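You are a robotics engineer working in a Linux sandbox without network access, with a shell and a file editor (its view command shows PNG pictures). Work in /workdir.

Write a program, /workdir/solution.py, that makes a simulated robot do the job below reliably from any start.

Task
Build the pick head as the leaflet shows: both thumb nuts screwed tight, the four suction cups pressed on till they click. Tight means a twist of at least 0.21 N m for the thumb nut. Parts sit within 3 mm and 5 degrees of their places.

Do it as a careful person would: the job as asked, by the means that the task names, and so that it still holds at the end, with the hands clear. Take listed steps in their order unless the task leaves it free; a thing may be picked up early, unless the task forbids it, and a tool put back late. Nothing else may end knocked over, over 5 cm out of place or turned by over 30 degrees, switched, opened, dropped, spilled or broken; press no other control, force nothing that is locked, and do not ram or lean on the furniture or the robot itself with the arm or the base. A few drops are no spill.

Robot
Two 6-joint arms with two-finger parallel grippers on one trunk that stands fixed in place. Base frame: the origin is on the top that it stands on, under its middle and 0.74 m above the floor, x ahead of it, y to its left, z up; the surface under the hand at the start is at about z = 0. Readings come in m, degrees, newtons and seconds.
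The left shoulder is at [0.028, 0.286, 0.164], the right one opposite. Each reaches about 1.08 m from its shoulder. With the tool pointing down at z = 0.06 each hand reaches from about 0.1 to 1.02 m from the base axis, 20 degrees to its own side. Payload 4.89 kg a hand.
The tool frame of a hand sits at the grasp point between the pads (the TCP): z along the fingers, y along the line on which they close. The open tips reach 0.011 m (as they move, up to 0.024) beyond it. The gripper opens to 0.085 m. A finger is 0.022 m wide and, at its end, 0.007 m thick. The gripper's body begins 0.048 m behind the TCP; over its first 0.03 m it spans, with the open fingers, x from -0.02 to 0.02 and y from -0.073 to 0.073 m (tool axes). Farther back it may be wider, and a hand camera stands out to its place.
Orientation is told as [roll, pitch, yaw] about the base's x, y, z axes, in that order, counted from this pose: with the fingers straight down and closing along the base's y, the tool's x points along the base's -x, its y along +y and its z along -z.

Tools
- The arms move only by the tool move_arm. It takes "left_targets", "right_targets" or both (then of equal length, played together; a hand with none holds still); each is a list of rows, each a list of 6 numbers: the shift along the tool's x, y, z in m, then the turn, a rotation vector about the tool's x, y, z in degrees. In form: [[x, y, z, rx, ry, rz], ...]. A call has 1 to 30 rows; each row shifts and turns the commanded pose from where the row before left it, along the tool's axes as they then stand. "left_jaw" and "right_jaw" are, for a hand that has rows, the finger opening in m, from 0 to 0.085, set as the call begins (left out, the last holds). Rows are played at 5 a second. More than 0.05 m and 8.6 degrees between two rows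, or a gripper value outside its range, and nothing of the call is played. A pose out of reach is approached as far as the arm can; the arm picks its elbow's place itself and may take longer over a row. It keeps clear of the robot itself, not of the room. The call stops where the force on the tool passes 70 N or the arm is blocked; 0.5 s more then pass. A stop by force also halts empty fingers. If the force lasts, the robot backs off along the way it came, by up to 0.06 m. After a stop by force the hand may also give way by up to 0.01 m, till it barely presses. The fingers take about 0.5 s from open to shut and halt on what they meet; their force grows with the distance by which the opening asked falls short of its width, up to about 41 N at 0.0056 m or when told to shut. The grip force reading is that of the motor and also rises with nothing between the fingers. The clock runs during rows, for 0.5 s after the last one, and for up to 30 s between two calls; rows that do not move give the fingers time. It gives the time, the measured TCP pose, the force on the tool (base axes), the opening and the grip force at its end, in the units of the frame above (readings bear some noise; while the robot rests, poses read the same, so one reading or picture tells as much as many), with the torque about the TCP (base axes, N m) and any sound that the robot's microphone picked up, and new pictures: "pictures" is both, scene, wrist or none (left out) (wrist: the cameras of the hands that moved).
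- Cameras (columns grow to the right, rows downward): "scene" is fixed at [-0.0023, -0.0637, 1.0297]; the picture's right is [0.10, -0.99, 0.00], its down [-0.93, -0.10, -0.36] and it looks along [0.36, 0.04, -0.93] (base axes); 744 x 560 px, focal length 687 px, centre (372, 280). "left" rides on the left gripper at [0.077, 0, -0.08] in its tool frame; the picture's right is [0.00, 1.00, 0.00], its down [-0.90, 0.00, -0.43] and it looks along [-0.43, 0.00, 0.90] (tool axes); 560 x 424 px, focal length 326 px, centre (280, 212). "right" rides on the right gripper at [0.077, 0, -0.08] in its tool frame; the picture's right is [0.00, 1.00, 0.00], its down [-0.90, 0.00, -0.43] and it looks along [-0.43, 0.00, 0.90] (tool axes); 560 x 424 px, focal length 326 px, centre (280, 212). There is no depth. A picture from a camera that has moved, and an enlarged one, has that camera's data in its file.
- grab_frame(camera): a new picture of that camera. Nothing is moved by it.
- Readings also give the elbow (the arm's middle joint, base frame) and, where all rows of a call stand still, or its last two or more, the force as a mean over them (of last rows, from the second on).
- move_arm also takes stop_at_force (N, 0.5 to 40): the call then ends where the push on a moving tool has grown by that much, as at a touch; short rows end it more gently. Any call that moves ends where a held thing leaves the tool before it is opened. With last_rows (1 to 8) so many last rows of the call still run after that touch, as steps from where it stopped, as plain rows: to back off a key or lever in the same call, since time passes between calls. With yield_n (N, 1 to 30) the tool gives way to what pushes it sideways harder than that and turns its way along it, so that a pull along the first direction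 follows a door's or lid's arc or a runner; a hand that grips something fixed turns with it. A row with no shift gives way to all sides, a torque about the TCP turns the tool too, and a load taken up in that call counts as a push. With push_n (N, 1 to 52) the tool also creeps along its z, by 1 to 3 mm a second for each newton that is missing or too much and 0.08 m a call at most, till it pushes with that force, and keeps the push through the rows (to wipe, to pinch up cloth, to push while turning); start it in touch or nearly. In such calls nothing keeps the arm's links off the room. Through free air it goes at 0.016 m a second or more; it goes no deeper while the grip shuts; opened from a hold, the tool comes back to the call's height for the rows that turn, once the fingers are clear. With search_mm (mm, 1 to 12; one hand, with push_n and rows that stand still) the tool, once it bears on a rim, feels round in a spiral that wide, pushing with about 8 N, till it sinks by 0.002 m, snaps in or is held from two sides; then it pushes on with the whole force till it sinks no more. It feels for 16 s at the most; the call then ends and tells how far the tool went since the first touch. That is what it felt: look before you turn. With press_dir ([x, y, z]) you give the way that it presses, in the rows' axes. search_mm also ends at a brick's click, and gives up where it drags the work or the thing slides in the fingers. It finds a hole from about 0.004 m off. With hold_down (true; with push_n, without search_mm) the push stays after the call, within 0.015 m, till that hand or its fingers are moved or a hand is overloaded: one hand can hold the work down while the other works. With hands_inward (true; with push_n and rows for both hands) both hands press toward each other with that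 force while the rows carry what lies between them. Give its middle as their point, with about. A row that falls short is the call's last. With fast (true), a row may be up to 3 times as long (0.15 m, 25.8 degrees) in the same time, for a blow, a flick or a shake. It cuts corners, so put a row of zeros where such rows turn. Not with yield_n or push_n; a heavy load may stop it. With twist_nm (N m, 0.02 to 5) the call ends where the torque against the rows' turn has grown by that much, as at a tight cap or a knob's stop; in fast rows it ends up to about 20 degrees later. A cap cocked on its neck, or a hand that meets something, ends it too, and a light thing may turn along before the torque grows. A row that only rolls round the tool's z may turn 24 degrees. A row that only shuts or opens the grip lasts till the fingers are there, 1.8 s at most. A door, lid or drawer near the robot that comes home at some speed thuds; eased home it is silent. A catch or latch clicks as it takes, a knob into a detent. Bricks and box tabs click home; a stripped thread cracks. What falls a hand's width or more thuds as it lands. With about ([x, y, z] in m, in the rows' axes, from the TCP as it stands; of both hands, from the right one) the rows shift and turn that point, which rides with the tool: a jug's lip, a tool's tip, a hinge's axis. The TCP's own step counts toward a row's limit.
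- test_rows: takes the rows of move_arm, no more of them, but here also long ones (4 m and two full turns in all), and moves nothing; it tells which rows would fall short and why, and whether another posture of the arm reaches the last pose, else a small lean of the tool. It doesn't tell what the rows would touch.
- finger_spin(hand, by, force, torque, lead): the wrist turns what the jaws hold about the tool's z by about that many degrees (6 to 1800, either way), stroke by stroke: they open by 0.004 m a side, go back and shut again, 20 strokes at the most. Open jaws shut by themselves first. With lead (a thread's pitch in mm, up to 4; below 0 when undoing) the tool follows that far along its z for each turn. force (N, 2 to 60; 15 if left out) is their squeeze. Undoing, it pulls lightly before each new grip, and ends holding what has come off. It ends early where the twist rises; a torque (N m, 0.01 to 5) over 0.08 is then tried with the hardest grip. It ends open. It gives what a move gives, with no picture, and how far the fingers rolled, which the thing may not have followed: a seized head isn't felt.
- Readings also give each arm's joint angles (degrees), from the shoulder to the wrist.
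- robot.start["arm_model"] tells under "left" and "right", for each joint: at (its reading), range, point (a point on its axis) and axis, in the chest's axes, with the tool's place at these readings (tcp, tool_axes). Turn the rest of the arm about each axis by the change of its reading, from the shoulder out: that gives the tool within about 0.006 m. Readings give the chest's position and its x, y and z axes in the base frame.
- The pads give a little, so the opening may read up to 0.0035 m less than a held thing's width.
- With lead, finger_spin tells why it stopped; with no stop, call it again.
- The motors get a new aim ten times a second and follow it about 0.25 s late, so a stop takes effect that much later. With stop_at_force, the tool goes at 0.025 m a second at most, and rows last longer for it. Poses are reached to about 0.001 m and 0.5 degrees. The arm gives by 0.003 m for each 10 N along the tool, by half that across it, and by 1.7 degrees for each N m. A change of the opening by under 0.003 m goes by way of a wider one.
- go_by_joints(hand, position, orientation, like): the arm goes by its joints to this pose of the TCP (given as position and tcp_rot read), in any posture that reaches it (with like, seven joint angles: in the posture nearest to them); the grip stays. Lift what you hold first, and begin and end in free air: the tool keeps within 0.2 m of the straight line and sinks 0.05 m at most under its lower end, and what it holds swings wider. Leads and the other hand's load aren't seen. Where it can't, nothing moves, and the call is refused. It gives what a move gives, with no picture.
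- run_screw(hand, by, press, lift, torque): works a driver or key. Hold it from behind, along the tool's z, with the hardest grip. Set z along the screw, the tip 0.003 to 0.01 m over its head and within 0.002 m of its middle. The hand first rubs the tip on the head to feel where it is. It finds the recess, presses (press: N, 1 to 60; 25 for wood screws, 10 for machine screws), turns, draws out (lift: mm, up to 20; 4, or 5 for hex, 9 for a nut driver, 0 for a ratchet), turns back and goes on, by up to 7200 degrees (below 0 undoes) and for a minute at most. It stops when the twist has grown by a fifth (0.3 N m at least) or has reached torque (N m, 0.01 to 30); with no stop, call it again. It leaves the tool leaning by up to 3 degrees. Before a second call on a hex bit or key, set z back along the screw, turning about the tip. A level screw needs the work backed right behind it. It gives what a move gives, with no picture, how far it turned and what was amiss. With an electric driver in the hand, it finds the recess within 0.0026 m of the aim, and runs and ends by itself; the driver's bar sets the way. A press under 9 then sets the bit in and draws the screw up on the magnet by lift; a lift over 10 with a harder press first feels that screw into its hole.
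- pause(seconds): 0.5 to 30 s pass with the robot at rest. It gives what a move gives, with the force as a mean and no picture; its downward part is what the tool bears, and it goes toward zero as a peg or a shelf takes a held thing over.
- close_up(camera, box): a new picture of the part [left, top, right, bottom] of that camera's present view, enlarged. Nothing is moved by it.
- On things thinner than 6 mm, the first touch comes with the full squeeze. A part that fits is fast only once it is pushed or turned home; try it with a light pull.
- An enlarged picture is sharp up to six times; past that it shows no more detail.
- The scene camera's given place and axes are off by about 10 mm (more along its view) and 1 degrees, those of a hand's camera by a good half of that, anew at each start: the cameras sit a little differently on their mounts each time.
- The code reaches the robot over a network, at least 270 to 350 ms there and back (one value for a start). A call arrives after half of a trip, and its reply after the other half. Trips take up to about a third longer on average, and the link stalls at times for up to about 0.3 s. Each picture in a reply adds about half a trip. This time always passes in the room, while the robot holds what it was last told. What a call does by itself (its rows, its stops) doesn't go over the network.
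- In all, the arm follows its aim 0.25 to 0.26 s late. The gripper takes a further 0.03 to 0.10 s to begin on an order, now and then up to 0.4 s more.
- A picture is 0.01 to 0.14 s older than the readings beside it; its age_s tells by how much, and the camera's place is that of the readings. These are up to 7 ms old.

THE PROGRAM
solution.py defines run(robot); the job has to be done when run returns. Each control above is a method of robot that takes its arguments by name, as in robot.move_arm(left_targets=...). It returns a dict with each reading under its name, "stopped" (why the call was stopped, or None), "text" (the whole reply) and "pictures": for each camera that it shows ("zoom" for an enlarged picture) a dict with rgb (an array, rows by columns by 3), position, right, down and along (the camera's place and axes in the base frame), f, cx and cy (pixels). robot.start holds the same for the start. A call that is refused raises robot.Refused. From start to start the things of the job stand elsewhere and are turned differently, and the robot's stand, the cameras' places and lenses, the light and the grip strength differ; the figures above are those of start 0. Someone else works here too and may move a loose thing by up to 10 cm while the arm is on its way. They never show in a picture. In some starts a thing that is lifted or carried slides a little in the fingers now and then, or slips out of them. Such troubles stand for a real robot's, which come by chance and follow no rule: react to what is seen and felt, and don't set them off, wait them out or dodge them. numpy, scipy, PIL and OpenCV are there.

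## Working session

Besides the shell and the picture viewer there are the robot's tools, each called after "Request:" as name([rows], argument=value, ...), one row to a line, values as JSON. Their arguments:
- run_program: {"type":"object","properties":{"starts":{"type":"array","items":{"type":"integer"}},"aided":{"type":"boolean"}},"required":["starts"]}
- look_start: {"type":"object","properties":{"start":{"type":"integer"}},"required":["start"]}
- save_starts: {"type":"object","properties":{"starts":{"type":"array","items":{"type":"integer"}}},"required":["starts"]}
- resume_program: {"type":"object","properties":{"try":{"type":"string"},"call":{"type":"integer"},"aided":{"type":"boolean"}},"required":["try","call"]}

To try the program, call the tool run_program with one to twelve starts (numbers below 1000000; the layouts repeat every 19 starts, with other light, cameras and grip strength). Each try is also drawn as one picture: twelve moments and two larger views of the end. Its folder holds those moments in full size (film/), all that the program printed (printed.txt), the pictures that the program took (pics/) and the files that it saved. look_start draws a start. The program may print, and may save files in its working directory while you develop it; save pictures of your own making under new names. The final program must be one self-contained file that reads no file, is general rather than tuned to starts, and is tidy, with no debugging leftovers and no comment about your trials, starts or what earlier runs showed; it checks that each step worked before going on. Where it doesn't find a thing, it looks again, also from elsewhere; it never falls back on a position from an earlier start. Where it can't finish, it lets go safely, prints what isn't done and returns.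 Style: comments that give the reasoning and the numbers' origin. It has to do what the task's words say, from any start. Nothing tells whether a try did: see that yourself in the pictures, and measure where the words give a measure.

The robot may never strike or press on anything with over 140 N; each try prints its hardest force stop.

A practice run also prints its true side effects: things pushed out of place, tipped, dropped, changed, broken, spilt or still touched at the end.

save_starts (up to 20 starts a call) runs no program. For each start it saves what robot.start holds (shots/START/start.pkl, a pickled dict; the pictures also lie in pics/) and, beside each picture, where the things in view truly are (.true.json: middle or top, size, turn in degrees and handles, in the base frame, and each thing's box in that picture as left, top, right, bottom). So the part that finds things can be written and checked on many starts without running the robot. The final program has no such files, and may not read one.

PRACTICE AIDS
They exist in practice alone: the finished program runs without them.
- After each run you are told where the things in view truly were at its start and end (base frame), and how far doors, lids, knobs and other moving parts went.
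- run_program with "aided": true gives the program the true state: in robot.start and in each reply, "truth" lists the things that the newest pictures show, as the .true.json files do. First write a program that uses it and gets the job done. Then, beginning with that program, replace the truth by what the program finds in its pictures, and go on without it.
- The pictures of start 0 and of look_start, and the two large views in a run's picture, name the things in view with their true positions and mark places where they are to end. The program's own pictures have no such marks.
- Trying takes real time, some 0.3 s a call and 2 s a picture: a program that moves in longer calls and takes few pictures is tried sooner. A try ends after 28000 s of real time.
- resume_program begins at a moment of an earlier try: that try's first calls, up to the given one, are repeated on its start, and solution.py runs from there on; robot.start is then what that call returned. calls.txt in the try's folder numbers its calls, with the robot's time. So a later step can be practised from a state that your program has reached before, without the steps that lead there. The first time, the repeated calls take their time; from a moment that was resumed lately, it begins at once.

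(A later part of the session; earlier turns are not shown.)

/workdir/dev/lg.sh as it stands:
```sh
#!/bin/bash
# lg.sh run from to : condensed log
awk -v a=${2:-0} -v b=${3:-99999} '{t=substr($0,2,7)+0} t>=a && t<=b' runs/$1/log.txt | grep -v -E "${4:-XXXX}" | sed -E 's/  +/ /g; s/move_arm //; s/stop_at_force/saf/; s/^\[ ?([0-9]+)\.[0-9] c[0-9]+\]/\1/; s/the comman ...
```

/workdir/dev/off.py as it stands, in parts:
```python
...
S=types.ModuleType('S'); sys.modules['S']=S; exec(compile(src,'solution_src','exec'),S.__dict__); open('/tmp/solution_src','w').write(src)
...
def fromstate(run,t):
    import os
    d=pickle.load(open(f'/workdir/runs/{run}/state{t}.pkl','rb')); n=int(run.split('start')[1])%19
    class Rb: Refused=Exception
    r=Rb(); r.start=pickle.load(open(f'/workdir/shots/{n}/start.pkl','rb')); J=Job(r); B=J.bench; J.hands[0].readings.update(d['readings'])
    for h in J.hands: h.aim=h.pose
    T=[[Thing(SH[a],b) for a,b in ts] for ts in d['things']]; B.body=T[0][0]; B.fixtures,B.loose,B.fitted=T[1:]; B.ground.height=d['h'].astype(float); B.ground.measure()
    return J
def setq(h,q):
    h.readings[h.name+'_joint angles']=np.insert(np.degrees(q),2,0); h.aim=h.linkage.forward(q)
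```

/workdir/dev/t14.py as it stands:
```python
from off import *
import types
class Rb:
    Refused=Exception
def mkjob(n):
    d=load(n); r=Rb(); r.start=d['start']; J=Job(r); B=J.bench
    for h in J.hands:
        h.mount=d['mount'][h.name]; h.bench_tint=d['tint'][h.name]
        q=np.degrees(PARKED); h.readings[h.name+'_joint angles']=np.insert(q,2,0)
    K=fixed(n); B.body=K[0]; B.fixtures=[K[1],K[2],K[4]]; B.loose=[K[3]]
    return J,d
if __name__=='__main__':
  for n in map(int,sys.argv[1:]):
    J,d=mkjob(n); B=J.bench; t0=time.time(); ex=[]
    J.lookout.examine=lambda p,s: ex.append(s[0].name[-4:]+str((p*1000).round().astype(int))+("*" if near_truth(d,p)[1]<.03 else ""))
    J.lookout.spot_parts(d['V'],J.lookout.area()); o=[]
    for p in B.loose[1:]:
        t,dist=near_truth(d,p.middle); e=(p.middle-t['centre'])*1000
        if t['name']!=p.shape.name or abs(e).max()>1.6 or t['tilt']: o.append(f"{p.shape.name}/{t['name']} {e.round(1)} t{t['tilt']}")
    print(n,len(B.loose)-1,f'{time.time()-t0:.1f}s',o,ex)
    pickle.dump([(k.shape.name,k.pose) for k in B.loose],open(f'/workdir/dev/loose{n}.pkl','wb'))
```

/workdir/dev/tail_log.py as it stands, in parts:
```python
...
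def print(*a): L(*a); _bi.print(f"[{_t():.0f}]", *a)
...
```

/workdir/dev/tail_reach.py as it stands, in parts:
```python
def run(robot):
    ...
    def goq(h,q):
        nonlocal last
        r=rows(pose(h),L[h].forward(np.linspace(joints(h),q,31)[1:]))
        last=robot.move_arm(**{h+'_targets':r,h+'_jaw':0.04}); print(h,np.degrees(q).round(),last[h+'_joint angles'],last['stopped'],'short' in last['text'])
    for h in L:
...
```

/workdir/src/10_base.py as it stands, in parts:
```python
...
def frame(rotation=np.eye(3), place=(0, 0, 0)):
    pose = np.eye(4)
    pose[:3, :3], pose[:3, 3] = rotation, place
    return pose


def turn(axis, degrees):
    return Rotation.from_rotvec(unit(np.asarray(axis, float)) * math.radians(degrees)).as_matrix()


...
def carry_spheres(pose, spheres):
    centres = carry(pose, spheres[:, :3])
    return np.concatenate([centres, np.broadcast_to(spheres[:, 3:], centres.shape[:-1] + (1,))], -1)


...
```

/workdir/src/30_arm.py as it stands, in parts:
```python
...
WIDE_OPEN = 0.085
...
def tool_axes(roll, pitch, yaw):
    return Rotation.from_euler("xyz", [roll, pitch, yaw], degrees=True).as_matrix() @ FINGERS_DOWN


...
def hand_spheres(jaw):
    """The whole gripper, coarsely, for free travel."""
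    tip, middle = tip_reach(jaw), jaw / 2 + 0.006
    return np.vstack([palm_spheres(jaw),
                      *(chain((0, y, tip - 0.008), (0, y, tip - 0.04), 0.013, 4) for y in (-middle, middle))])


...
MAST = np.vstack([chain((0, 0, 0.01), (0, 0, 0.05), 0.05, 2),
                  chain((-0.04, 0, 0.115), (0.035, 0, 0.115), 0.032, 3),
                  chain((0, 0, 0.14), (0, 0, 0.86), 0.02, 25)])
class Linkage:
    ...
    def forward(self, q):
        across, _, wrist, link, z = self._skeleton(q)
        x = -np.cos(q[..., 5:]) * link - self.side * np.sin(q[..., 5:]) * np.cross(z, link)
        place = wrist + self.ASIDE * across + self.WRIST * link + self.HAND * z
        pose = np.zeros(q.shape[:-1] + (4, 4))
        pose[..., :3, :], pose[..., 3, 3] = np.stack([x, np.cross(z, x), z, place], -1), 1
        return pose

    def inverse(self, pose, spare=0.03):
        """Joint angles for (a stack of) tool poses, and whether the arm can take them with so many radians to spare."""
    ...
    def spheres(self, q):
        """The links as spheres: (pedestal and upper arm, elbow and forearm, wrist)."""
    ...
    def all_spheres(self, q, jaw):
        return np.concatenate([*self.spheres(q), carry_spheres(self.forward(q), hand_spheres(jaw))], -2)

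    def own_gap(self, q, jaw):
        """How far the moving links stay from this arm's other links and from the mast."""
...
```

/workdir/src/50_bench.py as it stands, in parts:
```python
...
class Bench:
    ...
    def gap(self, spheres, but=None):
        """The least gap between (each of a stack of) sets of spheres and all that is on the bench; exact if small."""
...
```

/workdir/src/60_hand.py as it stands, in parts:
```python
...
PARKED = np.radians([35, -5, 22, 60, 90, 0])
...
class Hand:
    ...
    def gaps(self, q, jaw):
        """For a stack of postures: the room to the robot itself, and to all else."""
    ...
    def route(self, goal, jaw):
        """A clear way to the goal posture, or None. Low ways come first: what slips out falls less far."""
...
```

```bash
cd /workdir && dev/lg.sh 017_start35 270 700 'track_body|seat |load |spot ' | cut -c1-190 | head -120
```

```text
271 insert
278 r {'saf': 6} at [229.4 -48.5 74.1] [-0.2, -0.2, -120.2] op21.0 F[0.2, 0.9, -0.8] T0.01 stopped in row 3 (right hand): the force on the tool changed by as much as was 
279 r {'saf': 12} at [229.2 -49.5 72.6] [-0.2, -0.3, -120.1] op21.0 F[-0.2, 0.4, -0.5] T0.0 stopped in row 3 (right hand): the force on the tool changed by as much as was
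281 r {'push_n': 12, 'search_mm': 3} at [228.5 -50.5 60.5] [0.9, -0.9, -119.8] op21.1 F[0.3, 0.4, 1.2] T0.01 the right tool went since the first touch: [0.0002, -0.0012, 
290 pick stem [150. 77.7 29.3] t0.0 right [150. 78. 55.] lean0 jaw24 f3 w12 gf2
294 #27 _rck/recheck stem [150.1 77.7 29.3] t0.0 d[0.1 0. ] -0.0 L0.58 
298 r {'saf': 6} at [149.6 77.3 55.2] [0.0, -0.1, -99.6] op24.4 F[-0.1, 0.3, -0.5] T0.02
302 r {'right_jaw': 0.0} at [149.5 77.3 55.1] [0.0, -0.1, -99.6] op11.7 F[-0.6, 0.6, -0.7] T-0.01
304 insert
309 r {'saf': 6} at [230.6 57.6 78.1] [0.0, 0.1, -105.0] op11.7 F[-3.2, 1.5, 0.5] T0.02
315 pick stem [162.1 363.8 29.2] t0.0 right [164. 360. 57.] lean15 jaw24 f20 w12 gf5
324 #32 _rck/recheck stem [162.4 363.9 29.2] t0.0 d[0.3 0.1] -0.0 L0.76 
331 r {'saf': 6} at [165.2 360.5 97.5] [0.0, 15.1, -66.3] op23.9 F[0.1, 0.9, -0.7] T-0.01 right hand out of reach, approached as far as the arm can: row 8 (row 8: the arm
333 setback: the right arm fell short
333 recover
336 review [162. 364. 29.]
357 #33 review stem [162.4 363.8 29.3] t0.0 d[ 0. -0.] 0.0 L0.68 
357 spot_parts
357 pick stem [227.2 383.7 29.3] t0.0 left [231. 381. 57.] lean15 jaw24 f10 w12 gf5
369 #34 _rck/recheck stem [227.2 383.4 29.3] t0.0 d[ 0. -0.3] -0.0 L0.65 
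372 l {'saf': 6} at [232. 381.7 57.3] [0.0, -15.1, 144.7] op23.7 F[0.1, -0.2, 1.0] T-0.01
377 l {'left_jaw': 0.0} at [231.9 381.7 57.4] [0.0, -15.1, 144.7] op11.7 F[-0.4, -0.1, -0.2] T0.01
379 insert
389 l {'saf': 6} at [226.5 26.6 80.5] [0.1, -15.2, -45.0] op11.7 F[-0.3, 0.2, -0.5] T-0.01
395 pick stem [162.4 363.8 29.3] t0.0 right [164. 360. 57.] lean15 jaw24 f20 w12 gf5
411 #39 _rck/recheck stem [162.3 364.3 29.3] t0.0 d[-0.2 0.5] 0.0 L0.67 
419 r {'saf': 6} at [165.2 359.9 89.7] [0.0, -14.6, 113.6] op24.2 F[-0.7, -0.2, 0.2] T-0.02 right hand out of reach, approached as far as the arm can: row 10 (row 10: the
422 setback: the right arm fell short
422 recover
424 review [162. 364. 29.]
437 #40 review stem [162.5 364.1 29.3] t0.0 d[ 0.2 -0.3] 0.0 L0.63 
437 spot_parts
437 pick stem [162.5 364.1 29.3] t0.0 right [170. 358. 57.] lean30 jaw24 f24 w12 gf7
448 #41 _rck/recheck stem [162.3 363.9 29.3] t0.0 d[-0.1 -0.2] -0.0 L0.76 
457 r {'saf': 6} at [170.4 359.3 56.7] [0.0, -29.8, 143.7] op23.7 F[0.4, -0.4, -0.4] T0.01
461 r {'right_jaw': 0.0} at [170.4 359.3 56.8] [0.0, -29.8, 143.7] op12.0 F[-0.5, -0.6, 0.7] T-0.04
464 insert
470 r {'saf': 6} at [232.9 -21.5 81. ] [0.0, -30.0, 104.7] op12.0 F[-0.5, 1.0, 0.4] T-0.02
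477 pick stem [302.1 401.5 29.3] t0.0 left [303. 397. 57.] lean15 jaw24 f10 w12 gf5
492 #46 _rck/recheck stem [301.9 401.3 29.3] t0.0 d[-0.1 -0.2] 0.0 L0.67 
495 l {'saf': 6} at [304.9 396.8 55.7] [0.0, -14.9, 102.2] op24.3 F[0.8, -0.3, 0.3] T-0.01
499 l {'left_jaw': 0.0} at [304.9 396.8 55.9] [0.0, -14.9, 102.2] op11.8 F[0.3, -0.7, 0.6] T-0.01
502 insert
511 l {'saf': 6} at [229.7 -44.9 79.9] [-0.1, -14.7, -75.3] op11.8 F[-1.2, 2.2, 0.6] T-0.04
517 pick plate [344.1 -32.6 17.5] t0.1 left [344. -33. 31.] lean0 jaw42 f0 w30 gf0
521 #51 _rck/recheck plate [344. -33.1 17.5] t0.1 d[-0.2 -0.5] 0.0 L0.98 
524 l {'saf': 6} at [343.6 -35. 32.4] [-0.3, 0.0, -85.8] op41.9 F[-0.3, -0.4, 0.4] T0.0
528 l {'left_jaw': 0.0} at [343.7 -35. 32.7] [-0.2, 0.0, -85.8] op30.1 F[-0.7, -0.6, -0.4] T0.02
531 insert
537 l {'saf': 6} at [233.3 2.3 89.7] [-0.2, 0.1, -89.8] op30.1 F[-1.0, -0.5, -0.5] T0.0 stopped in row 6 (left hand): the force on the tool changed by as much as was aske
539 l {'saf': 12} at [233. 2.6 89.5] [-0.2, 0.0, -89.8] op30.1 F[-1.2, 0.8, -0.8] T-0.02 stopped in row 3 (left hand): the force on the tool changed by as much as was ask
541 l {'push_n': 12, 'search_mm': 3} at [230.4 3.4 67. ] [0.1, -0.1, -90.0] op30.1 F[0.1, 0.1, 1.0] T0.0 the left tool went since the first touch: [-0.0027, 0.0007, -0.02
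550 pick nut [ 187.9 -285. 7. ] t0.0 left [ 179. -287. 26.] lean0 jaw35 f20 w28 gf10
556 #56 _rck/recheck nut [ 187.9 -285. 7. ] t0.0 d[0. 0.] 0.0 L0.25 NO
556 setback: a thumb nut isn't where it was
556 recover
560 review [ 188. -285. 7.]
572 spot_parts
572 pick nut [ 188.9 -284.8 7. ] t0.0 left [ 180. -285. 26.] lean0 jaw32 f27 w28 gf10
579 #57 _rck/recheck nut [ 188.9 -284.8 7. ] t0.0 d[0. 0.] 0.0 L0.25 NO
579 setback: a thumb nut isn't where it was
579 recover
583 review [ 189. -285. 7.]
595 spot_parts
595 pick nut [ 186.5 -284.5 13. ] t0.0 left [ 187. -285. 36.] lean0 jaw40 f12 w28 gf8
600 #58 _rck/recheck nut [ 186.7 -284.8 13. ] t0.0 d[ 0.1 -0.3] -0.0 L0.39 
605 l {'saf': 6} at [ 187.3 -284.9 34.6] [0.0, 0.2, 70.0] op39.3 F[0.6, 0.3, -0.2] T-0.01
609 l {'left_jaw': 0.0} at [ 187. -285.6 36.6] [0.0, 0.3, 70.0] op14.0 F[-0.2, -1.2, 5.8] T0.06
610 setback: the fingers didn't get the thumb nut
610 recover
613 review [ 187. -285. 13.]
626 #59 review nut [ 186.7 -284.8 13. ] t0.0 d[0. 0.] 0.0 L0.13 NO
626 spot_parts
626 examine [ 185. -290. 8.]
633 #60 search nut [ 186.3 -288.3 13.3] t90.0 L0.68
633 pick nut [ 27.7 -223.9 7. ] t0.0 left [ 35. -220. 28.] lean30 jaw40 f21 w28 gf10
639 #61 _rck/recheck nut [ 27.9 -223.9 7. ] t0.0 d[ 0.2 -0. ] -0.0 L0.87 
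642 l {'saf': 6} at [ 35.5 -219.8 25.8] [0.1, -30.0, -151.3] op39.9 F[1.1, -0.2, 0.4] T-0.02
646 l {'left_jaw': 0.0} at [ 35.3 -219.7 26.2] [0.2, -30.0, -151.4] op27.2 F[0.2, 0.8, 1.8] T0.02
649 insert
655 l {'saf': 6} at [231.1 -85.3 96.4] [-0.4, -30.4, -90.0] op27.2 F[-0.9, -0.1, 1.0] T0.0 stopped in row 3 (left hand): the force on the tool changed by as much as was a
657 l {'saf': 12} at [229.9 -86.4 90.2] [0.3, -29.6, -89.9] op27.2 F[-1.3, -0.8, 0.4] T0.03 stopped in row 2 (left hand): the force on the tool changed by as much as was 
663 pick nut [ 186.3 -288.3 13.3] t90.0 left [ 168. -282. 30.] lean30 jaw35 f51 w28 gf19
668 #66 _rck/recheck nut [ 186.2 -288.1 13.3] t90.0 d[-0.1 0.2] 0.1 L0.85 
670 l {'saf': 6} at [ 168.1 -281.4 63.4] [0.3, -29.8, -20.3] op34.8 F[0.2, 0.2, 0.5] T-0.06 left hand out of reach, approached as far as the arm can: row 10 (row 10: the 
673 setback: the left arm fell short
673 recover
676 review [ 186. -288. 13.]
676 l {'left_jaw': 0.085} at [ 167.8 -280.5 99. ] [0.5, -28.7, -20.8] op84.9 F[-0.5, -0.3, -0.2] T-0.01 left hand out of reach, approached as far as the arm can: row 1 (r
688 #67 review nut [ 186.2 -288.5 13.3] t90.0 d[-0. -0.3] 0.2 L0.62 
688 spot_parts
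688 pick nut [ 186.2 -288.5 13.3] t90.0 left [ 168. -282. 30.] lean30 jaw35 f51 w28 gf19
693 #68 _rck/recheck nut [ 186.3 -288.4 13.3] t90.0 d[0.1 0.1] 0.4 L0.83 
696 l {'saf': 6} at [ 167.8 -281.3 67.6] [0.1, 29.9, 160.5] op34.7 F[0.3, 0.4, 0.0] T0.03 left hand out of reach, approached as far as the arm can: row 8 (row 8: the arm 
698 setback: the left arm fell short
698 recover
```

View /workdir/runs/017_start35/film.png

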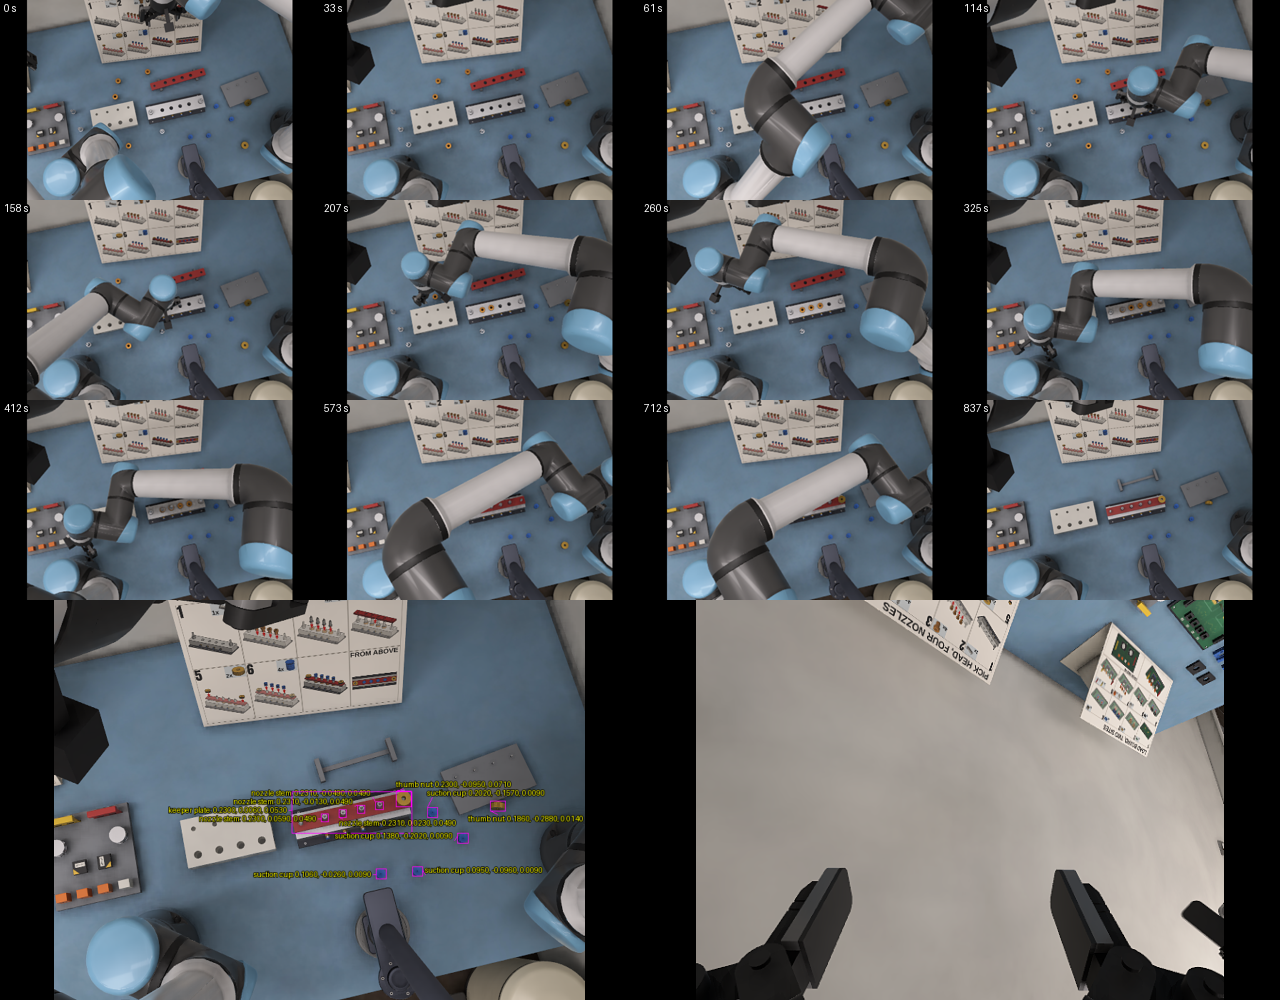

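```bash
cd /workdir && grep -h "out of reach" runs/017_start35/log.txt | sed -E 's/move_arm //; s/F\[.*T[-0-9.]+//' | cut -c1-330; grep -h "out of reach" runs/01[3-6]*/log.txt runs/017_start22/log.txt| sed -E 's/move_arm //; s/F\[.*T[-0-9.]+//' | cut -c1-330 | head; cat dev/tail_reach.py | head -40
```

```text
[ 331.2 c162]     r {'stop_at_force': 6} at [165.2 360.5  97.5] [0.0, 15.1, -66.3] op23.9  right hand out of reach, approached as far as the arm can: row 8 (row 8: the arm would meet the other arm; short by 0.004 m and 0.0 degrees)
[ 419.8 c196]     r {'stop_at_force': 6} at [165.2 359.9  89.7] [0.0, -14.6, 113.6] op24.2  right hand out of reach, approached as far as the arm can: row 10 (row 10: the arm would meet the robot's body; short by 0.004 m and 0.0 degrees)
[ 670.9 c324]     l {'stop_at_force': 6} at [ 168.1 -281.4   63.4] [0.3, -29.8, -20.3] op34.8  left hand out of reach, approached as far as the arm can: row 10 (row 10: the arm would meet the other arm; short by 0.004 m and 0.0 degrees)
[ 676.2 c327]     l {'left_jaw': 0.085} at [ 167.8 -280.5   99. ] [0.5, -28.7, -20.8] op84.9  left hand out of reach, approached as far as the arm can: row 1 (row 1: the arm would meet the other arm; short by 0.013 m and 5.0 degrees)
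[ 696.2 c338]     l {'stop_at_force': 6} at [ 167.8 -281.3   67.6] [0.1, 29.9, 160.5] op34.7  left hand out of reach, approached as far as the arm can: row 8 (row 8: the arm would meet the other arm; short by 0.003 m and 0.0 degrees)
[ 722.5 c351]     l {'stop_at_force': 6} at [ 169.  -282.6   68. ] [-0.1, 29.9, 160.6] op34.5  left hand out of reach, approached as far as the arm can: row 8 (row 8: the arm would meet the other arm; short by 0.004 m and 0.0 degrees)
[ 738.1 c360]     l {'left_jaw': 0.085} at [ 168.3 -281.4  101.7] [1.3, -27.5, -21.6] op85.3  left hand out of reach, approached as far as the arm can: row 6 (row 6: the arm would meet the other arm; short by 0.007 m and 4.0 degrees)
[ 754.7 c369]     l {'left_jaw': 0.085} at [ 190.3 -320.8  138.3] [-6.3, 15.2, 140.1] op85.3  left hand out of reach, approached as far as the arm can: row 4 (row 4: the arm would meet the other arm; short by 0.005 m and 2.0 degrees)
[ 783.3 c383]     l {'stop_at_force': 6} at [ 167.4 -281.9   70.6] [-0.1, 30.0, 160.6] op34.6  left hand out of reach, approached as far as the arm can: row 8 (row 8: the arm would meet the other arm; short by 0.004 m and 0.0 degrees)
[ 803.0 c392]     l {'left_jaw': 0.085} at [ 168.5 -289.9  183.6] [0.0, -29.9, -19.0] op85.4  left hand out of reach, approached as far as the arm can: row 15 (row 15: the arm would meet the other arm; short by 0.021 m and 0.0 degrees)
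[ 824.0 c401]     l {'left_jaw': 0.085} at [ 179.9 -286.    97.3] [-1.9, -21.1, -15.0] op85.4  left hand out of reach, approached as far as the arm can: row 8 (row 8: the arm would meet the other arm; short by 0.004 m and 3.0 degrees)
def run(robot):
    import pickle,time,re
    t00=time.time()
    L={h:Linkage(h,robot.start) for h in('left','right')}
    last=robot.start
    def pose(h): return frame(tool_axes(*last[h+'_tcp_rot']),last[h+'_position'])
    def joints(h): return np.radians(np.delete(last[h+'_joint angles'],2))
    def rows(T,poses):
        out=[]
        for P in poses:
            d=np.linalg.inv(T)@P; out.append([*map(float,d[:3,3]),*map(float,np.degrees(rotvec(d[:3,:3])))]); T=P
        return out
    def goq(h,q):
        nonlocal last
        r=rows(pose(h),L[h].forward(np.linspace(joints(h),q,31)[1:]))
        last=robot.move_arm(**{h+'_targets':r,h+'_jaw':0.04}); print(h,np.degrees(q).round(),last[h+'_joint angles'],last['stopped'],'short' in last['text'])
    for h in L:
        print(h,difference(L[h].forward(joints(h)),pose(h)).round(4),np.degrees(L[h].inverse(pose(h))[0]).round(1))
        last=robot.move_arm(**{h+'_targets':[[0,0,-0.03,0,0,0]]*3})
    park=np.radians([0,-15,50,35,90,0])
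    for h in L: goq(h,park)
    rng=np.random.default_rng(int(robot.start['left_position'][0]*1e4)); out=[]
    for h,o in(('left','right'),('right','left')):
        home=L[h].inverse(frame(FINGERS_DOWN,[0.4,-0.2*L[h].side,0.3]))[0]; goq(h,home)
        other=L[o].all_spheres(joints(o),0.04); n=0
        while n<110:
            c=[L[h].base,L[o].base,np.zeros(3)][n%3]; a=rng.uniform(-2,2); r=rng.uniform(0.06,0.3)
            tilt=rng.choice([0,0,25]); R=turn([*rng.normal(size=2),0],tilt)@tool_axes(0,0,rng.uniform(-180,180))
            T=frame(R,[c[0]+r*np.cos(a),c[1]+r*np.sin(a),rng.choice([0.03,0.05,0.1])])
            q,ok=L[h].inverse(T)
            if not ok: continue
            Q=np.linspace(joints(h),q,25)[1:]
            g1=L[h].own_gap(Q,0.04); g2=sphere_gap(L[h].all_spheres(Q,0.04),other); g=np.minimum(g1,g2)
            if not -0.03<g[-1]<0.04 or g[:-1].min()<g[-1]: continue
            rep=robot.test_rows(**{h+'_targets':rows(pose(h),L[h].forward(Q))})
            out.append((h,n%3,q,joints(o),g1[-1],g2[-1],rep['text'])); n+=1
        goq(h,park)
    pickle.dump(out,open('reach.pkl','wb')); print('real',t00,time.time())
```

```bash
cd /workdir/dev && cat > t38.py <<'E'
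from off import *
import re
J=fromstate('017_start35',673); H={h.name[0]:h for h in J.hands}
for line in open('/workdir/runs/017_start35/log.txt'):
    if 'out of reach' not in line: continue
    m=re.search(r'move_arm (.) .* at \[(.*?)\] \[(.*?)\] op([\d.]+)',line); h=H[m[1]]; p=np.array(m[2].split(),float)/1000; r=np.array(m[3].split(','),float); jaw=float(m[4])/1000
    T=frame(tool_axes(*r),p); q,a=h.linkage.inverse(T); root,fore,wrist=h.linkage.spheres(q); g=carry_spheres(T,hand_spheres(jaw))
    oroot,ofore,owr=h.other.linkage.spheres(PARKED)
    def gp(a,b):
        d=np.linalg.norm(a[:,None,:3]-b[None,:,:3],axis=-1)-a[:,None,3]-b[None,:,3]; i,j=np.unravel_index(d.argmin(),d.shape); return f'{d.min()*1000:4.0f}({i},{j})'
    print(m[1],np.degrees(q).round(),'wr-root',gp(wrist,oroot),'fore-root',gp(fore,oroot),'grip-root',gp(g,oroot),'-ofore',gp(np.vstack([fore,wrist]),ofore),'mast',gp(np.vstack([root,fore,wrist,g]),MAST),'own',f'{h.linkage.own_gap(q,jaw)*1000:.0f}',line[line.index('would meet'):][11:24])
print([h.linkage.base for h in J.hands], J.hands[0].readings['right_joint angles'])
E
OMP_NUM_THREADS=1 python3 t38.py; grep -n -B2 -A12 "reach.pkl" t*.py | head -60
```

```text
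r [ 69.  40.  77. 128.  79. 137.] wr-root   72(12,4) fore-root  239(15,12) grip-root   11(5,4) -ofore  218(25,0) mast   33(24,17) own 33 the other arm
r [ 69.  41.  77. 128.  80. -43.] wr-root   68(12,4) fore-root  237(15,12) grip-root   27(34,1) -ofore  223(25,0) mast   30(24,17) own 30 the robot's b
l [ 79.  37.  94. 148. 115.  55.] wr-root    8(9,12) fore-root  164(15,8) grip-root   23(5,8) -ofore  222(25,3) mast   64(24,17) own 64 the other arm
l [ 78.  34.  93. 142. 114.  54.] wr-root   14(9,13) fore-root  172(15,12) grip-root   13(5,8) -ofore  189(25,3) mast   74(31,13) own 74 the other arm
l [  79.   37.   94.  147.  115. -124.] wr-root    9(9,12) fore-root  164(15,8) grip-root   27(3,7) -ofore  218(25,3) mast   67(24,17) own 67 the other arm
l [  79.   37.   94.  147.  115. -124.] wr-root    8(9,12) fore-root  164(15,8) grip-root   27(3,7) -ofore  217(25,3) mast   66(24,17) own 66 the other arm
l [ 78.  34.  92. 140. 113.  54.] wr-root   15(9,13) fore-root  173(15,12) grip-root   13(5,8) -ofore  184(25,3) mast   76(31,13) own 76 the other arm
l [  74.   36.   77.  122.  104. -146.] wr-root   59(9,15) fore-root  193(15,13) grip-root   22(27,4) -ofore  149(25,1) mast   59(24,17) own 59 the other arm
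l [  79.   37.   94.  146.  116. -124.] wr-root    7(9,12) fore-root  164(15,8) grip-root   27(3,7) -ofore  215(25,3) mast   68(24,17) own 68 the other arm
l [ 79.  29.  86. 132. 116.  56.] wr-root   12(9,15) fore-root  170(15,14) grip-root   19(5,11) -ofore  114(25,3) mast   69(31,15) own 69 the other arm
l [ 75.  34.  89. 136. 107.  58.] wr-root   41(9,13) fore-root  192(15,12) grip-root   19(5,7) -ofore  191(25,2) mast   75(24,18) own 75 the other arm
[array([0.0601, 0.4199, 0.164 ]), array([ 0.0601, -0.4201,  0.164 ])] [34.8, -4.2, 0.0, 20.9, 59.5, 89.8, -0.5]
t5.py-1-import pickle,glob,re,numpy as np,collections
t5.py:2:D=sum([pickle.load(open(f,'rb')) for f in glob.glob('/workdir/runs/*/reach.pkl')],[])
t5.py-3-print(collections.Counter(re.sub(r'[-\d.]+','#',d[-1])[:150] for d in D).most_common(8))
t5.py-4-for k in range(3):
t5.py-5-    g=np.array([min(d[4],d[5]) for d in D if d[1]==k])*1000; ok=np.array(['every row' in d[-1] for d in D if d[1]==k])
t5.py-6-    print(k,[(b,int(ok[(g>=b)&(g<b+5)].sum()),int(((g>=b)&(g<b+5)).sum())) for b in range(-30,40,5)])
--
tail_reach.py-36-            out.append((h,n%3,q,joints(o),g1[-1],g2[-1],rep['text'])); n+=1
tail_reach.py-37-        goq(h,park)
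tail_reach.py:38:    pickle.dump(out,open('reach.pkl','wb')); print('real',t00,time.time())
```

```bash
cd /workdir/dev && cat t5.py; OMP_NUM_THREADS=1 python3 t5.py | cut -c1-600; ls ../runs/*/reach.pkl; cat t20.py
```

```text
import pickle,glob,re,numpy as np,collections
D=sum([pickle.load(open(f,'rb')) for f in glob.glob('/workdir/runs/*/reach.pkl')],[])
print(collections.Counter(re.sub(r'[-\d.]+','#',d[-1])[:150] for d in D).most_common(8))
for k in range(3):
    g=np.array([min(d[4],d[5]) for d in D if d[1]==k])*1000; ok=np.array(['every row' in d[-1] for d in D if d[1]==k])
    print(k,[(b,int(ok[(g>=b)&(g<b+5)].sum()),int(((g>=b)&(g<b+5)).sum())) for b in range(-30,40,5)])
[('every row is in reach', 329), ("right hand would fall short: row # (row #: the arm would meet the robot's body; short by # m and # degrees; no clear posture reaches the last pose fro", 47), ("left hand would fall short: row # (row #: the arm would meet the robot's body; short by # m and # degrees; no clear posture reaches the last pose from", 34), ("left hand would fall short: row #, # (row #: the arm would meet the robot's body; short by # m and # degrees; no clear posture reaches the last pose f", 33), ("right hand would fall short: row #, # (row #: the arm would meet the robot's body; sh
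0 [(-30, 0, 9), (-25, 0, 5), (-20, 1, 13), (-15, 0, 9), (-10, 0, 10), (-5, 0, 7), (0, 0, 9), (5, 0, 22), (10, 4, 23), (15, 8, 30), (20, 3, 20), (25, 14, 26), (30, 11, 13), (35, 26, 26)]
1 [(-30, 4, 21), (-25, 6, 23), (-20, 8, 22), (-15, 5, 12), (-10, 6, 22), (-5, 7, 19), (0, 5, 16), (5, 7, 16), (10, 12, 15), (15, 6, 8), (20, 13, 13), (25, 13, 13), (30, 8, 8), (35, 14, 14)]
2 [(-30, 8, 16), (-25, 12, 20), (-20, 11, 19), (-15, 6, 11), (-10, 10, 16), (-5, 11, 13), (0, 13, 17), (5, 7, 14), (10, 8, 11), (15, 6, 12), (20, 13, 20), (25, 10, 13), (30, 14, 15), (35, 19, 19)]
../runs/007_start0/reach.pkl
../runs/007_start4/reach.pkl
../runs/007_start5/reach.pkl
from t14 import *
for n in map(int,sys.argv[1:]):
    J,d=mkjob(n); B=J.bench; t0=time.time()
    B.loose=[Thing(SH[a],b) for a,b in pickle.load(open(f'/workdir/dev/loose{n}.pkl','rb'))]
    B.ground.carve(d['V'],B.things()); out=[]
    for st in STEPS:
        for p in [p for p in B.loose if p.shape is st.shape]:
            s=plan_pick(J.hands,p,J.seats(st))
            if s is None or s.flaw>12: out.append(f"{p.shape.name[-4:]}{(p.middle*1000).round()[:2]}"+(f" {s.hand.name} f{s.flaw:.0f} lean{angle(-s.pose[:3,2],UP):.0f}" if s else " NONE"))
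            B.loose.remove(p); B.fitted.append(Thing(p.shape,B.free_seats(st)[0]))
    print(n,np.round(B.ground.sides,3),f'{time.time()-t0:.0f}s',*out,sep=' | ')
```

```bash
cd /workdir/dev && cat > t39.py <<'E'
from off import *
import S
J=fromstate('016_start26',804); L_,R_=J.hands; rng=np.random.default_rng(0)
def poses(n,z,lean,x=(0.02,.45),y=(-.4,-.1)):
    return np.array([frame(turn([*rng.normal(size=2),0],rng.uniform(*lean))@tool_axes(0,0,rng.uniform(-180,180)),(rng.uniform(*x),rng.uniform(*y),z)) for _ in range(n)])
sets=dict(up=poses(1500,.03,(0,1),(0,.25)),lean=poses(2500,.03,(30,55),(0,.25)),near=poses(1000,.14,(0,20),(0,.3)),far=poses(1000,.35,(0,30),(0,.4)))
work=R_.linkage.inverse(poses(60,.1,(0,40),(.1,.45),(-.2,.4))); g=R_.linkage.own_gap(work[0],.085); work=work[0][work[1]&(g>.035)&(J.bench.gap(np.concatenate(R_.linkage.spheres(work[0])[1:],-2))>.02)]
for P in ([35,-5,22,60,90,0],[55,-2,20,40,90,0],[65,0,18,20,90,0],[70,0,18,0,90,0],[80,0,18,-20,90,0],[70,0,18,20,120,0],[80,0,18,20,130,0],[90,0,18,20,140,0]):
    S.PARKED=P=np.radians(P)
    for h in J.hands: h.parked_spheres=h.linkage.all_spheres(P,WIDE_OPEN)
    o=[]
    for k,T in sets.items():
        q,a=L_.linkage.inverse(T); og,gg=L_.gaps(q,.04); o.append(f'{k} {(a&(og>.03)&(gg>0)).mean():.2f}')
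    n=[]
    for q in work:
        setq(R_,q); p=R_.route(P,.085); n.append(np.nan if p is None else len(p))
    print(np.degrees(P).round(),*o,'gaps',np.round(R_.gaps(P[None],.085),3).ravel(),'tcp',R_.linkage.forward(P)[:3,3].round(2),'noroute',np.isnan(n).sum(),len(n),'rows',np.nanmean(n).round())
E
OMP_NUM_THREADS=1 timeout 550 python3 t39.py
```

```text
[35. -5. 22. 60. 90.  0.] up 0.00 lean 0.00 near 0.44 far 0.51 gaps [0.106 0.016] tcp [ 0.24 -0.13  0.85] noroute 1 37 rows 24.0
[55. -2. 20. 40. 90.  0.] up 0.00 lean 0.00 near 0.48 far 0.54 gaps [0.074 0.02 ] tcp [ 0.12 -0.11  0.77] noroute 4 37 rows 26.0
[65.  0. 18. 20. 90.  0.] up 0.00 lean 0.00 near 0.50 far 0.53 gaps [0.076 0.029] tcp [ 0.04 -0.16  0.72] noroute 2 37 rows 29.0
[70.  0. 18.  0. 90.  0.] up 0.00 lean 0.00 near 0.50 far 0.55 gaps [0.061 0.028] tcp [-0.02 -0.24  0.7 ] noroute 8 37 rows 31.0
[ 80.   0.  18. -20.  90.   0.] up 0.00 lean 0.00 near 0.51 far 0.56 gaps [0.021 0.024] tcp [-0.06 -0.35  0.71] noroute 8 37 rows 35.0
[ 70.   0.  18.  20. 120.   0.] up 0.00 lean 0.00 near 0.50 far 0.55 gaps [0.014 0.028] tcp [ 0.13 -0.2   0.76] noroute 3 37 rows 25.0
[ 80.   0.  18.  20. 130.   0.] up 0.00 lean 0.00 near 0.51 far 0.56 gaps [-0.001  0.024] tcp [ 0.12 -0.2   0.78] noroute 7 37 rows 28.0
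[ 90.   0.  18.  20. 140.   0.] up 0.00 lean 0.00 near 0.52 far 0.57 gaps [-0.016  0.021] tcp [ 0.11 -0.19  0.81] noroute 32 37 rows 23.0
```

```bash
cd /workdir/dev && sed -i 's/(a&(og>.03)&(gg>0))/(a\&(og>.03))/; s/^for P in .*/for P in ([35,-5,22,60,90,0],[55,-2,20,40,90,0],[65,0,18,20,90,0],[65,0,18,30,100,0],[75,0,18,20,100,0]):/; s/poses(60,/poses(150,/' t39.py && cat >> t39.py <<'E'
    for q,k in zip(work,n):
        if np.isnan(k): print('   ',np.degrees(q).round(),R_.linkage.forward(q)[:3,3].round(2),np.round(R_.gaps(q[None],.085),3).ravel())
E
OMP_NUM_THREADS=1 timeout 550 python3 t39.py
```

```text
[35. -5. 22. 60. 90.  0.] up 0.30 lean 0.23 near 0.44 far 0.52 gaps [0.106 0.016] tcp [ 0.24 -0.13  0.85] noroute 1 91 rows 23.0
    [ 13. -11. 139. 111.  63.  20.] [ 0.26 -0.13  0.1 ] [0.133 0.023]
[55. -2. 20. 40. 90.  0.] up 0.35 lean 0.25 near 0.48 far 0.54 gaps [0.074 0.02 ] tcp [ 0.12 -0.11  0.77] noroute 4 91 rows 25.0
    [ 57.  54.  46.  95.  80. -60.] [0.35 0.36 0.1 ] [0.05  0.013]
    [ 13. -11. 139. 111.  63.  20.] [ 0.26 -0.13  0.1 ] [0.133 0.023]
    [ 68.  22.  99. 107.  97.  60.] [0.17 0.11 0.1 ] [0.077 0.059]
    [  63.   12.  117.  131.   97. -101.] [0.2  0.07 0.1 ] [0.054 0.063]
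[65.  0. 18. 20. 90.  0.] up 0.37 lean 0.25 near 0.50 far 0.54 gaps [0.076 0.029] tcp [ 0.04 -0.16  0.72] noroute 5 91 rows 28.0
    [ 13. -11. 139. 111.  63.  20.] [ 0.26 -0.13  0.1 ] [0.133 0.023]
    [  55.   49.   67.  141.   79. -129.] [0.41 0.39 0.1 ] [0.062 0.008]
    [ 47.  -1. 135. 144.  96. -36.] [ 0.26 -0.04  0.1 ] [0.082 0.027]
    [ 52.   1. 126. 114.  89. -28.] [ 0.18 -0.05  0.1 ] [0.058 0.037]
    [ 47.  -2. 131. 130.  86. -52.] [ 0.21 -0.03  0.1 ] [0.09  0.012]
[ 65.   0.  18.  30. 100.   0.] up 0.37 lean 0.25 near 0.50 far 0.54 gaps [0.065 0.029] tcp [ 0.09 -0.14  0.75] noroute 2 91 rows 25.0
    [ 13. -11. 139. 111.  63.  20.] [ 0.26 -0.13  0.1 ] [0.133 0.023]
    [  55.   49.   67.  141.   79. -129.] [0.41 0.39 0.1 ] [0.062 0.008]
[ 75.   0.  18.  20. 100.   0.] up 0.39 lean 0.26 near 0.51 far 0.56 gaps [0.054 0.026] tcp [ 0.03 -0.17  0.73] noroute 74 91 rows 28.0
    [ 68.  30. 100. 153.  77.  64.] [0.15 0.3  0.1 ] [0.04  0.051]
    [ 68.  39.  90. 158. 107.  -2.] [0.29 0.32 0.1 ] [0.04  0.046]
    [ 57.  54.  46.  95.  80. -60.] [0.35 0.36 0.1 ] [0.05  0.013]
    [ 13. -11. 139. 111.  63.  20.] [ 0.26 -0.13  0.1 ] [0.133 0.023]
    [64. 40. 70. 79. 95. 85.] [0.22 0.17 0.1 ] [0.038 0.03 ]
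    [ 29.   0. 130. 131.  85. -90.] [ 0.34 -0.09  0.1 ] [0.111 0.015]
    [  2. -14. 142. 115.  63. 134.] [ 0.3  -0.16  0.1 ] [0.129 0.037]
    [56. 47. 57. 71. 97. 76.] [0.33 0.17 0.1 ] [0.057 0.026]
    [  66.   25.   95.  107.   99. -112.] [0.2  0.14 0.1 ] [0.095 0.057]
    [ 41.  18. 118. 152.  66.  22.] [0.33 0.12 0.1 ] [0.13 0.04]
    [ 50.  41.  78. 112.  52.  90.] [0.29 0.3  0.1 ] [0.086 0.051]
    [  55.   49.   67.  141.   79. -129.] [0.41 0.39 0.1 ] [0.062 0.008]
    [ 56.  54.  45.  86.  93. 123.] [0.39 0.29 0.1 ] [0.057 0.031]
    [ 48.  35.  86. 131.  79.  76.] [0.41 0.24 0.1 ] [0.098 0.055]
    [ 57.  20. 104. 114. 111.  83.] [0.31 0.05 0.1 ] [0.081 0.018]
    [ 68.  22.  99. 107.  97.  60.] [0.17 0.11 0.1 ] [0.077 0.059]
    [ 59.  44.  72. 132. 103.  39.] [0.41 0.31 0.1 ] [0.045 0.031]
    [ 55.  12. 114. 124.  93.  58.] [0.24 0.06 0.1 ] [0.102 0.032]
    [ 57.  39.  75. 113.  76. -40.] [0.29 0.29 0.1 ] [0.058 0.044]
    [ 53.  32.  86.  84.  68. -91.] [0.2  0.14 0.1 ] [0.087 0.036]
    [ 25.   5. 126. 129.  71. 108.] [ 0.36 -0.04  0.1 ] [0.126 0.029]
    [  50.   32.   87.  123.   89. -100.] [0.39 0.19 0.1 ] [0.095 0.055]
    [ 49.   4. 123. 109.  79. -99.] [ 0.16 -0.02  0.1 ] [0.077 0.054]
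    [ 50.   5. 129. 146.  95. -21.] [0.28 0.01 0.1 ] [0.094 0.035]
    [ 59.  40.  69.  82.  98. -83.] [0.29 0.17 0.1 ] [0.05  0.031]
    [  63.   12.  117.  131.   97. -101.] [0.2  0.07 0.1 ] [0.054 0.063]
    [ 60.  38.  87. 151. 103.  -9.] [0.38 0.29 0.1 ] [0.053 0.046]
    [ 68.  32.  88. 120.  72. -23.] [0.11 0.27 0.1 ] [0.059 0.058]
    [ 52.  34.  99. 165.  97.  35.] [0.43 0.22 0.1 ] [0.087 0.062]
    [ 64.  35.  83. 125.  96.  -7.] [0.27 0.28 0.1 ] [0.057 0.05 ]
    [ 34.  11. 131. 168.  96. -62.] [ 0.43 -0.04  0.1 ] [0.081 0.033]
    [ 59.  46.  72. 129.  54. 141.] [0.23 0.4  0.1 ] [ 0.041 -0.006]
    [ 53.  29.  88.  92. 107.  59.] [0.33 0.05 0.1 ] [0.085 0.032]
    [ 47.  -1. 135. 144.  96. -36.] [ 0.26 -0.04  0.1 ] [0.082 0.027]
    [ 47.  40.  71. 104.  89.  35.] [0.44 0.2  0.1 ] [0.099 0.024]
    [ 46.  16. 114. 138.  81.  35.] [0.32 0.09 0.1 ] [0.116 0.034]
    [ 52.  38.  78. 121.  76.  85.] [0.36 0.28 0.1 ] [0.078 0.047]
    [ 71.  26. 106. 153.  91. -28.] [0.15 0.25 0.1 ] [0.041 0.063]
    [ 66.  25.  96. 118.  92. -94.] [0.19 0.18 0.1 ] [0.103 0.062]
    [ 57.  12. 118. 135.  99. -24.] [0.25 0.06 0.1 ] [0.083 0.026]
    [ 61.  38.  76. 113.  98.  26.] [0.32 0.25 0.1 ] [0.052 0.046]
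    [ 16.  -9. 141. 132.  66.  49.] [ 0.31 -0.1   0.1 ] [0.131 0.001]
    [  63.   22.  114.  161.   99. -141.] [0.25 0.18 0.1 ] [0.065 0.045]
    [  62.   29.   91.  107.  113. -138.] [0.3  0.12 0.1 ] [0.078 0.031]
    [ 52.   1. 126. 114.  89. -28.] [ 0.18 -0.05  0.1 ] [0.058 0.037]
    [  64.   38.   75.  112.   90. -100.] [0.26 0.28 0.1 ] [0.046 0.054]
    [ 23.  -6. 135. 128.  89. -21.] [ 0.34 -0.15  0.1 ] [0.105 0.022]
    [  29.   11.  134.  175.   88. -111.] [ 0.44 -0.05  0.1 ] [0.108 0.035]
    [46. 35. 78. 87. 93. 52.] [0.38 0.09 0.1 ] [0.102 0.039]
    [ 64.  32.  87. 120.  85. 165.] [0.22 0.25 0.1 ] [0.075 0.049]
    [  33.   -1.  144.  167.   97. -147.] [ 0.35 -0.1   0.1 ] [0.098 0.032]
    [ 56.  22. 104. 127. 106.  90.] [0.33 0.1  0.1 ] [0.086 0.021]
    [ 51.  21. 112. 148.  70. 165.] [0.27 0.17 0.1 ] [0.127 0.041]
    [ 35.  11. 131. 148.  52. 107.] [0.26 0.07 0.1 ] [0.141 0.029]
    [ 21.  -3. 135. 141.  87. -65.] [ 0.38 -0.14  0.1 ] [0.098 0.032]
    [ 65.  37.  74.  87. 100. 129.] [0.24 0.17 0.1 ] [0.048 0.042]
    [ 49.  20. 119. 164. 103. -87.] [0.39 0.08 0.1 ] [0.084 0.051]
    [  53.   25.   95.  112.   80. -135.] [0.27 0.16 0.1 ] [0.111 0.041]
    [  58.   54.   43.   77.   89. -124.] [0.33 0.28 0.1 ] [0.043 0.033]
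    [ 47.  -2. 131. 130.  86. -52.] [ 0.21 -0.03  0.1 ] [0.09  0.012]
    [ 50.  22. 103. 118. 112. -68.] [0.38 0.03 0.1 ] [0.053 0.043]
    [ 57.  34.  82. 116.  94.   0.] [0.34 0.22 0.1 ] [0.073 0.049]
    [  56.   42.   78.  141.   69. -123.] [0.32 0.36 0.1 ] [ 0.056 -0.013]
    [ 63.  40.  73. 113.  90.  60.] [0.28 0.29 0.1 ] [0.042 0.045]
    [ 76.  33.  87. 124. 111. -50.] [0.18 0.26 0.1 ] [0.05  0.059]
    [  53.   40.   91.  165.   72. -118.] [0.36 0.33 0.1 ] [0.074 0.025]
    [  47.   27.   93.  117.   93. -116.] [0.39 0.11 0.1 ] [0.102 0.053]
    [ 40.  -2. 131. 127.  99.  22.] [ 0.29 -0.1   0.1 ] [0.095 0.018]
    [ 49.   7. 121. 126.  91. -41.] [0.26 0.01 0.1 ] [0.09  0.016]
    [ 50.  29.  97. 138. 107.  91.] [0.44 0.13 0.1 ] [0.085 0.062]
    [ 40.  23. 100. 109. 111.  72.] [ 0.45 -0.04  0.1 ] [0.081 0.021]
    [ 45.   6. 129. 147. 102. -79.] [ 0.33 -0.03  0.1 ] [0.078 0.019]
    [ 58.  36.  95. 156.  59.   9.] [0.22 0.33 0.1 ] [0.063 0.036]
    [ 70.  22. 101. 120.  82. 136.] [0.1  0.18 0.1 ] [0.06  0.065]
```

```bash
cd /workdir && for s in bush nut cup stem; do echo $s $(grep -h "  spot $s" runs/017*/log.txt runs/013_start1/log.txt | sed -E 's/.* L//' | sort | tr '\n' ' '); done; grep "spot nut" runs/017_start35/log.txt; for s in bush nut cup stem plate; do echo hover $s $(grep -h -E "(recheck|pick/confirm) $s" runs/017*/log.txt runs/013_start1/log.txt | sed -E 's/.* L//' | sort | tr '\n' ' '); done;  for s in bush nut cup stem plate; do echo load $s $(grep -h -E " load $s" runs/017*/log.txt | sed -E 's/.* L//' | sort | tr '\n' ' '); echo seat $s $(grep -h -E " seat $s" runs/017*/log.txt | sed -E 's/.* L//' | sort | tr '\n' ' '); done; dev/lg.sh 017_start22 150 700 'track_body|spot |recheck' | grep -E "load|saf|push_n" | cut -c1-135 | awk '!/op(3[0-9]|24|4[0-9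]|23)\./' | head -50
```

```text
bush 0.54 0.82 0.86 0.86 0.87 0.87 0.88 0.88 0.89 0.90 0.91 0.92 0.92
nut 0.54 0.55 0.55 0.56 0.56 0.58 0.59 0.78 0.90 0.91 0.91 0.92 0.94
cup 0.58 0.61 0.65 0.67 0.67 0.68 0.68 0.68 0.69 0.71 0.71 0.71 0.72
stem 0.54 0.54 0.54 0.55 0.55 0.56 0.57 0.59 0.61 0.62
[ 128.6 c47]   spot nut [ 187.9 -285.     7. ] t0.0 L0.59
[ 128.6 c47]   spot nut [  27.7 -223.9    7. ] t0.0 L0.91
[ 572.9 c270]   spot nut [ 188.9 -284.8    7. ] t0.0 L0.55
[ 595.0 c281]   spot nut [ 186.5 -284.5   13. ] t0.0 L0.54
hover bush 0.91 0.91 0.92 0.92 0.92 0.92 0.93 0.93 0.93 0.93 0.93 0.95 0.95
hover nut 0.25 NO 0.25 NO 0.39 0.82 0.83 0.83 0.84 0.84 0.84 0.85 0.86 0.87 0.90
hover cup 0.77 0.77 0.80 0.82 0.82 0.84 0.85 0.86 0.86 0.92
hover stem 0.58 0.62 0.64 0.64 0.65 0.67 0.67 0.68 0.69 0.75 0.76 0.76 0.77 0.83 0.96
hover plate 0.97 0.98 0.98 0.98 0.98 0.98
load bush 0.69 0.72 0.75 0.75 0.76 0.77 0.78 0.79 0.87
seat bush 0.93 0.93 0.94 0.94 0.94 0.95 0.95 0.98
load nut 0.73 0.76 0.87
seat nut 0.69 0.80 0.83 0.83 0.85
load cup 0.33 0.33 0.50 0.54
seat cup 0.79 0.83 0.85 0.88
load stem 0.37 0.38 0.39 0.45 0.50 0.54 0.59 0.59
seat stem 0.62 0.66 0.67 0.69 0.69 0.72 0.75 0.75
load plate 0.89 0.90
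seat plate 0.89 0.93
213 #7 load bush [281. 58.8 104.3] t0.3 d[ 0. -0. 0.] 0.0 L0.75
216 r {'saf': 6} at [280.1 58.6 62.8] [-0.2, 0.0, -90.1] op22.0 F[0.4, -0.1, -0.2] T-0.03
240 #13 load bush [280.2 -48.8 103.6] t0.1 d[-0. 0. -0.] 0.0 L0.77
243 r {'saf': 6} at [280. -49.1 64.3] [0.0, -0.1, -44.9] op22.1 F[1.0, -0.6, -0.6] T0.0
279 #18 load bush [280.1 22.8 104.9] t0.1 d[0. 0. 0.] 0.0 L0.69
283 l {'saf': 6} at [277.7 26. 75.7] [-0.1, -15.1, -45.1] op21.3 F[-0.5, -0.9, -0.8] T0.0 stopped in row 4 (left hand): the force on th
284 l {'saf': 12} at [277.5 26. 66.7] [-0.1, -15.1, -45.1] op21.3 F[0.6, 0.2, -0.3] T0.01
314 #23 load bush [278.6 -13.5 105.3] t0.3 d[ 0. -0. -0.] 0.0 L0.87
318 l {'saf': 6} at [281.3 -16. 65.6] [-0.3, -15.0, 120.0] op21.4 F[-0.1, -0.7, -0.5] T-0.01
340 #29 load stem [279.8 -48.5 117.6] t0.1 d[ 0. -0. 0.] 0.0 L0.45
344 l {'saf': 6} at [279. -49.2 79.5] [0.0, -0.1, 104.7] op11.3 F[1.0, 0.3, -0.5] T0.01
367 #34 load stem [280.2 59.3 117.6] t0.4 d[ 0. -0. -0.] 0.0 L0.54
371 l {'saf': 6} at [279.9 59.4 79.6] [-0.1, -0.3, 75.1] op11.9 F[0.3, 0.6, 0.0] T0.01
395 #39 load stem [279.2 22.8 118.8] t0.2 d[0. 0. 0.] 0.0 L0.39
399 l {'saf': 6} at [279.5 21.6 79.6] [0.1, 0.0, 89.9] op11.9 F[0.3, 0.3, -1.1] T0.03
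424 #44 load stem [279.2 -11.7 117.6] t0.2 d[-0. 0. 0.] 0.0 L0.37
428 l {'saf': 6} at [279.8 -12.9 78.9] [0.1, -0.3, 44.6] op11.7 F[0.1, -0.1, -0.7] T-0.01
452 #49 load plate [345. 5.6 118. ] t0.1 d[ 0. 0. -0.] 0.0 L0.90
480 #55 load nut [279.3 -95.2 136.7] t0.1 d[0. 0. 0.] 0.0 L0.73
484 l {'saf': 6} at [279.8 -94.8 90.9] [-0.1, -0.1, 74.9] op27.2 F[0.5, 1.8, 0.5] T0.0 stopped in row 4 (left hand): the force on the t
509 #60 load nut [278.9 106.5 133.9] t0.1 d[0. 0. 0.] 0.0 L0.76
512 l {'saf': 6} at [279.8 104.7 91.2] [0.2, 0.1, 120.0] op27.9 F[-1.3, 0.1, 0.1] T-0.03 stopped in row 3 (left hand): the force on the
```

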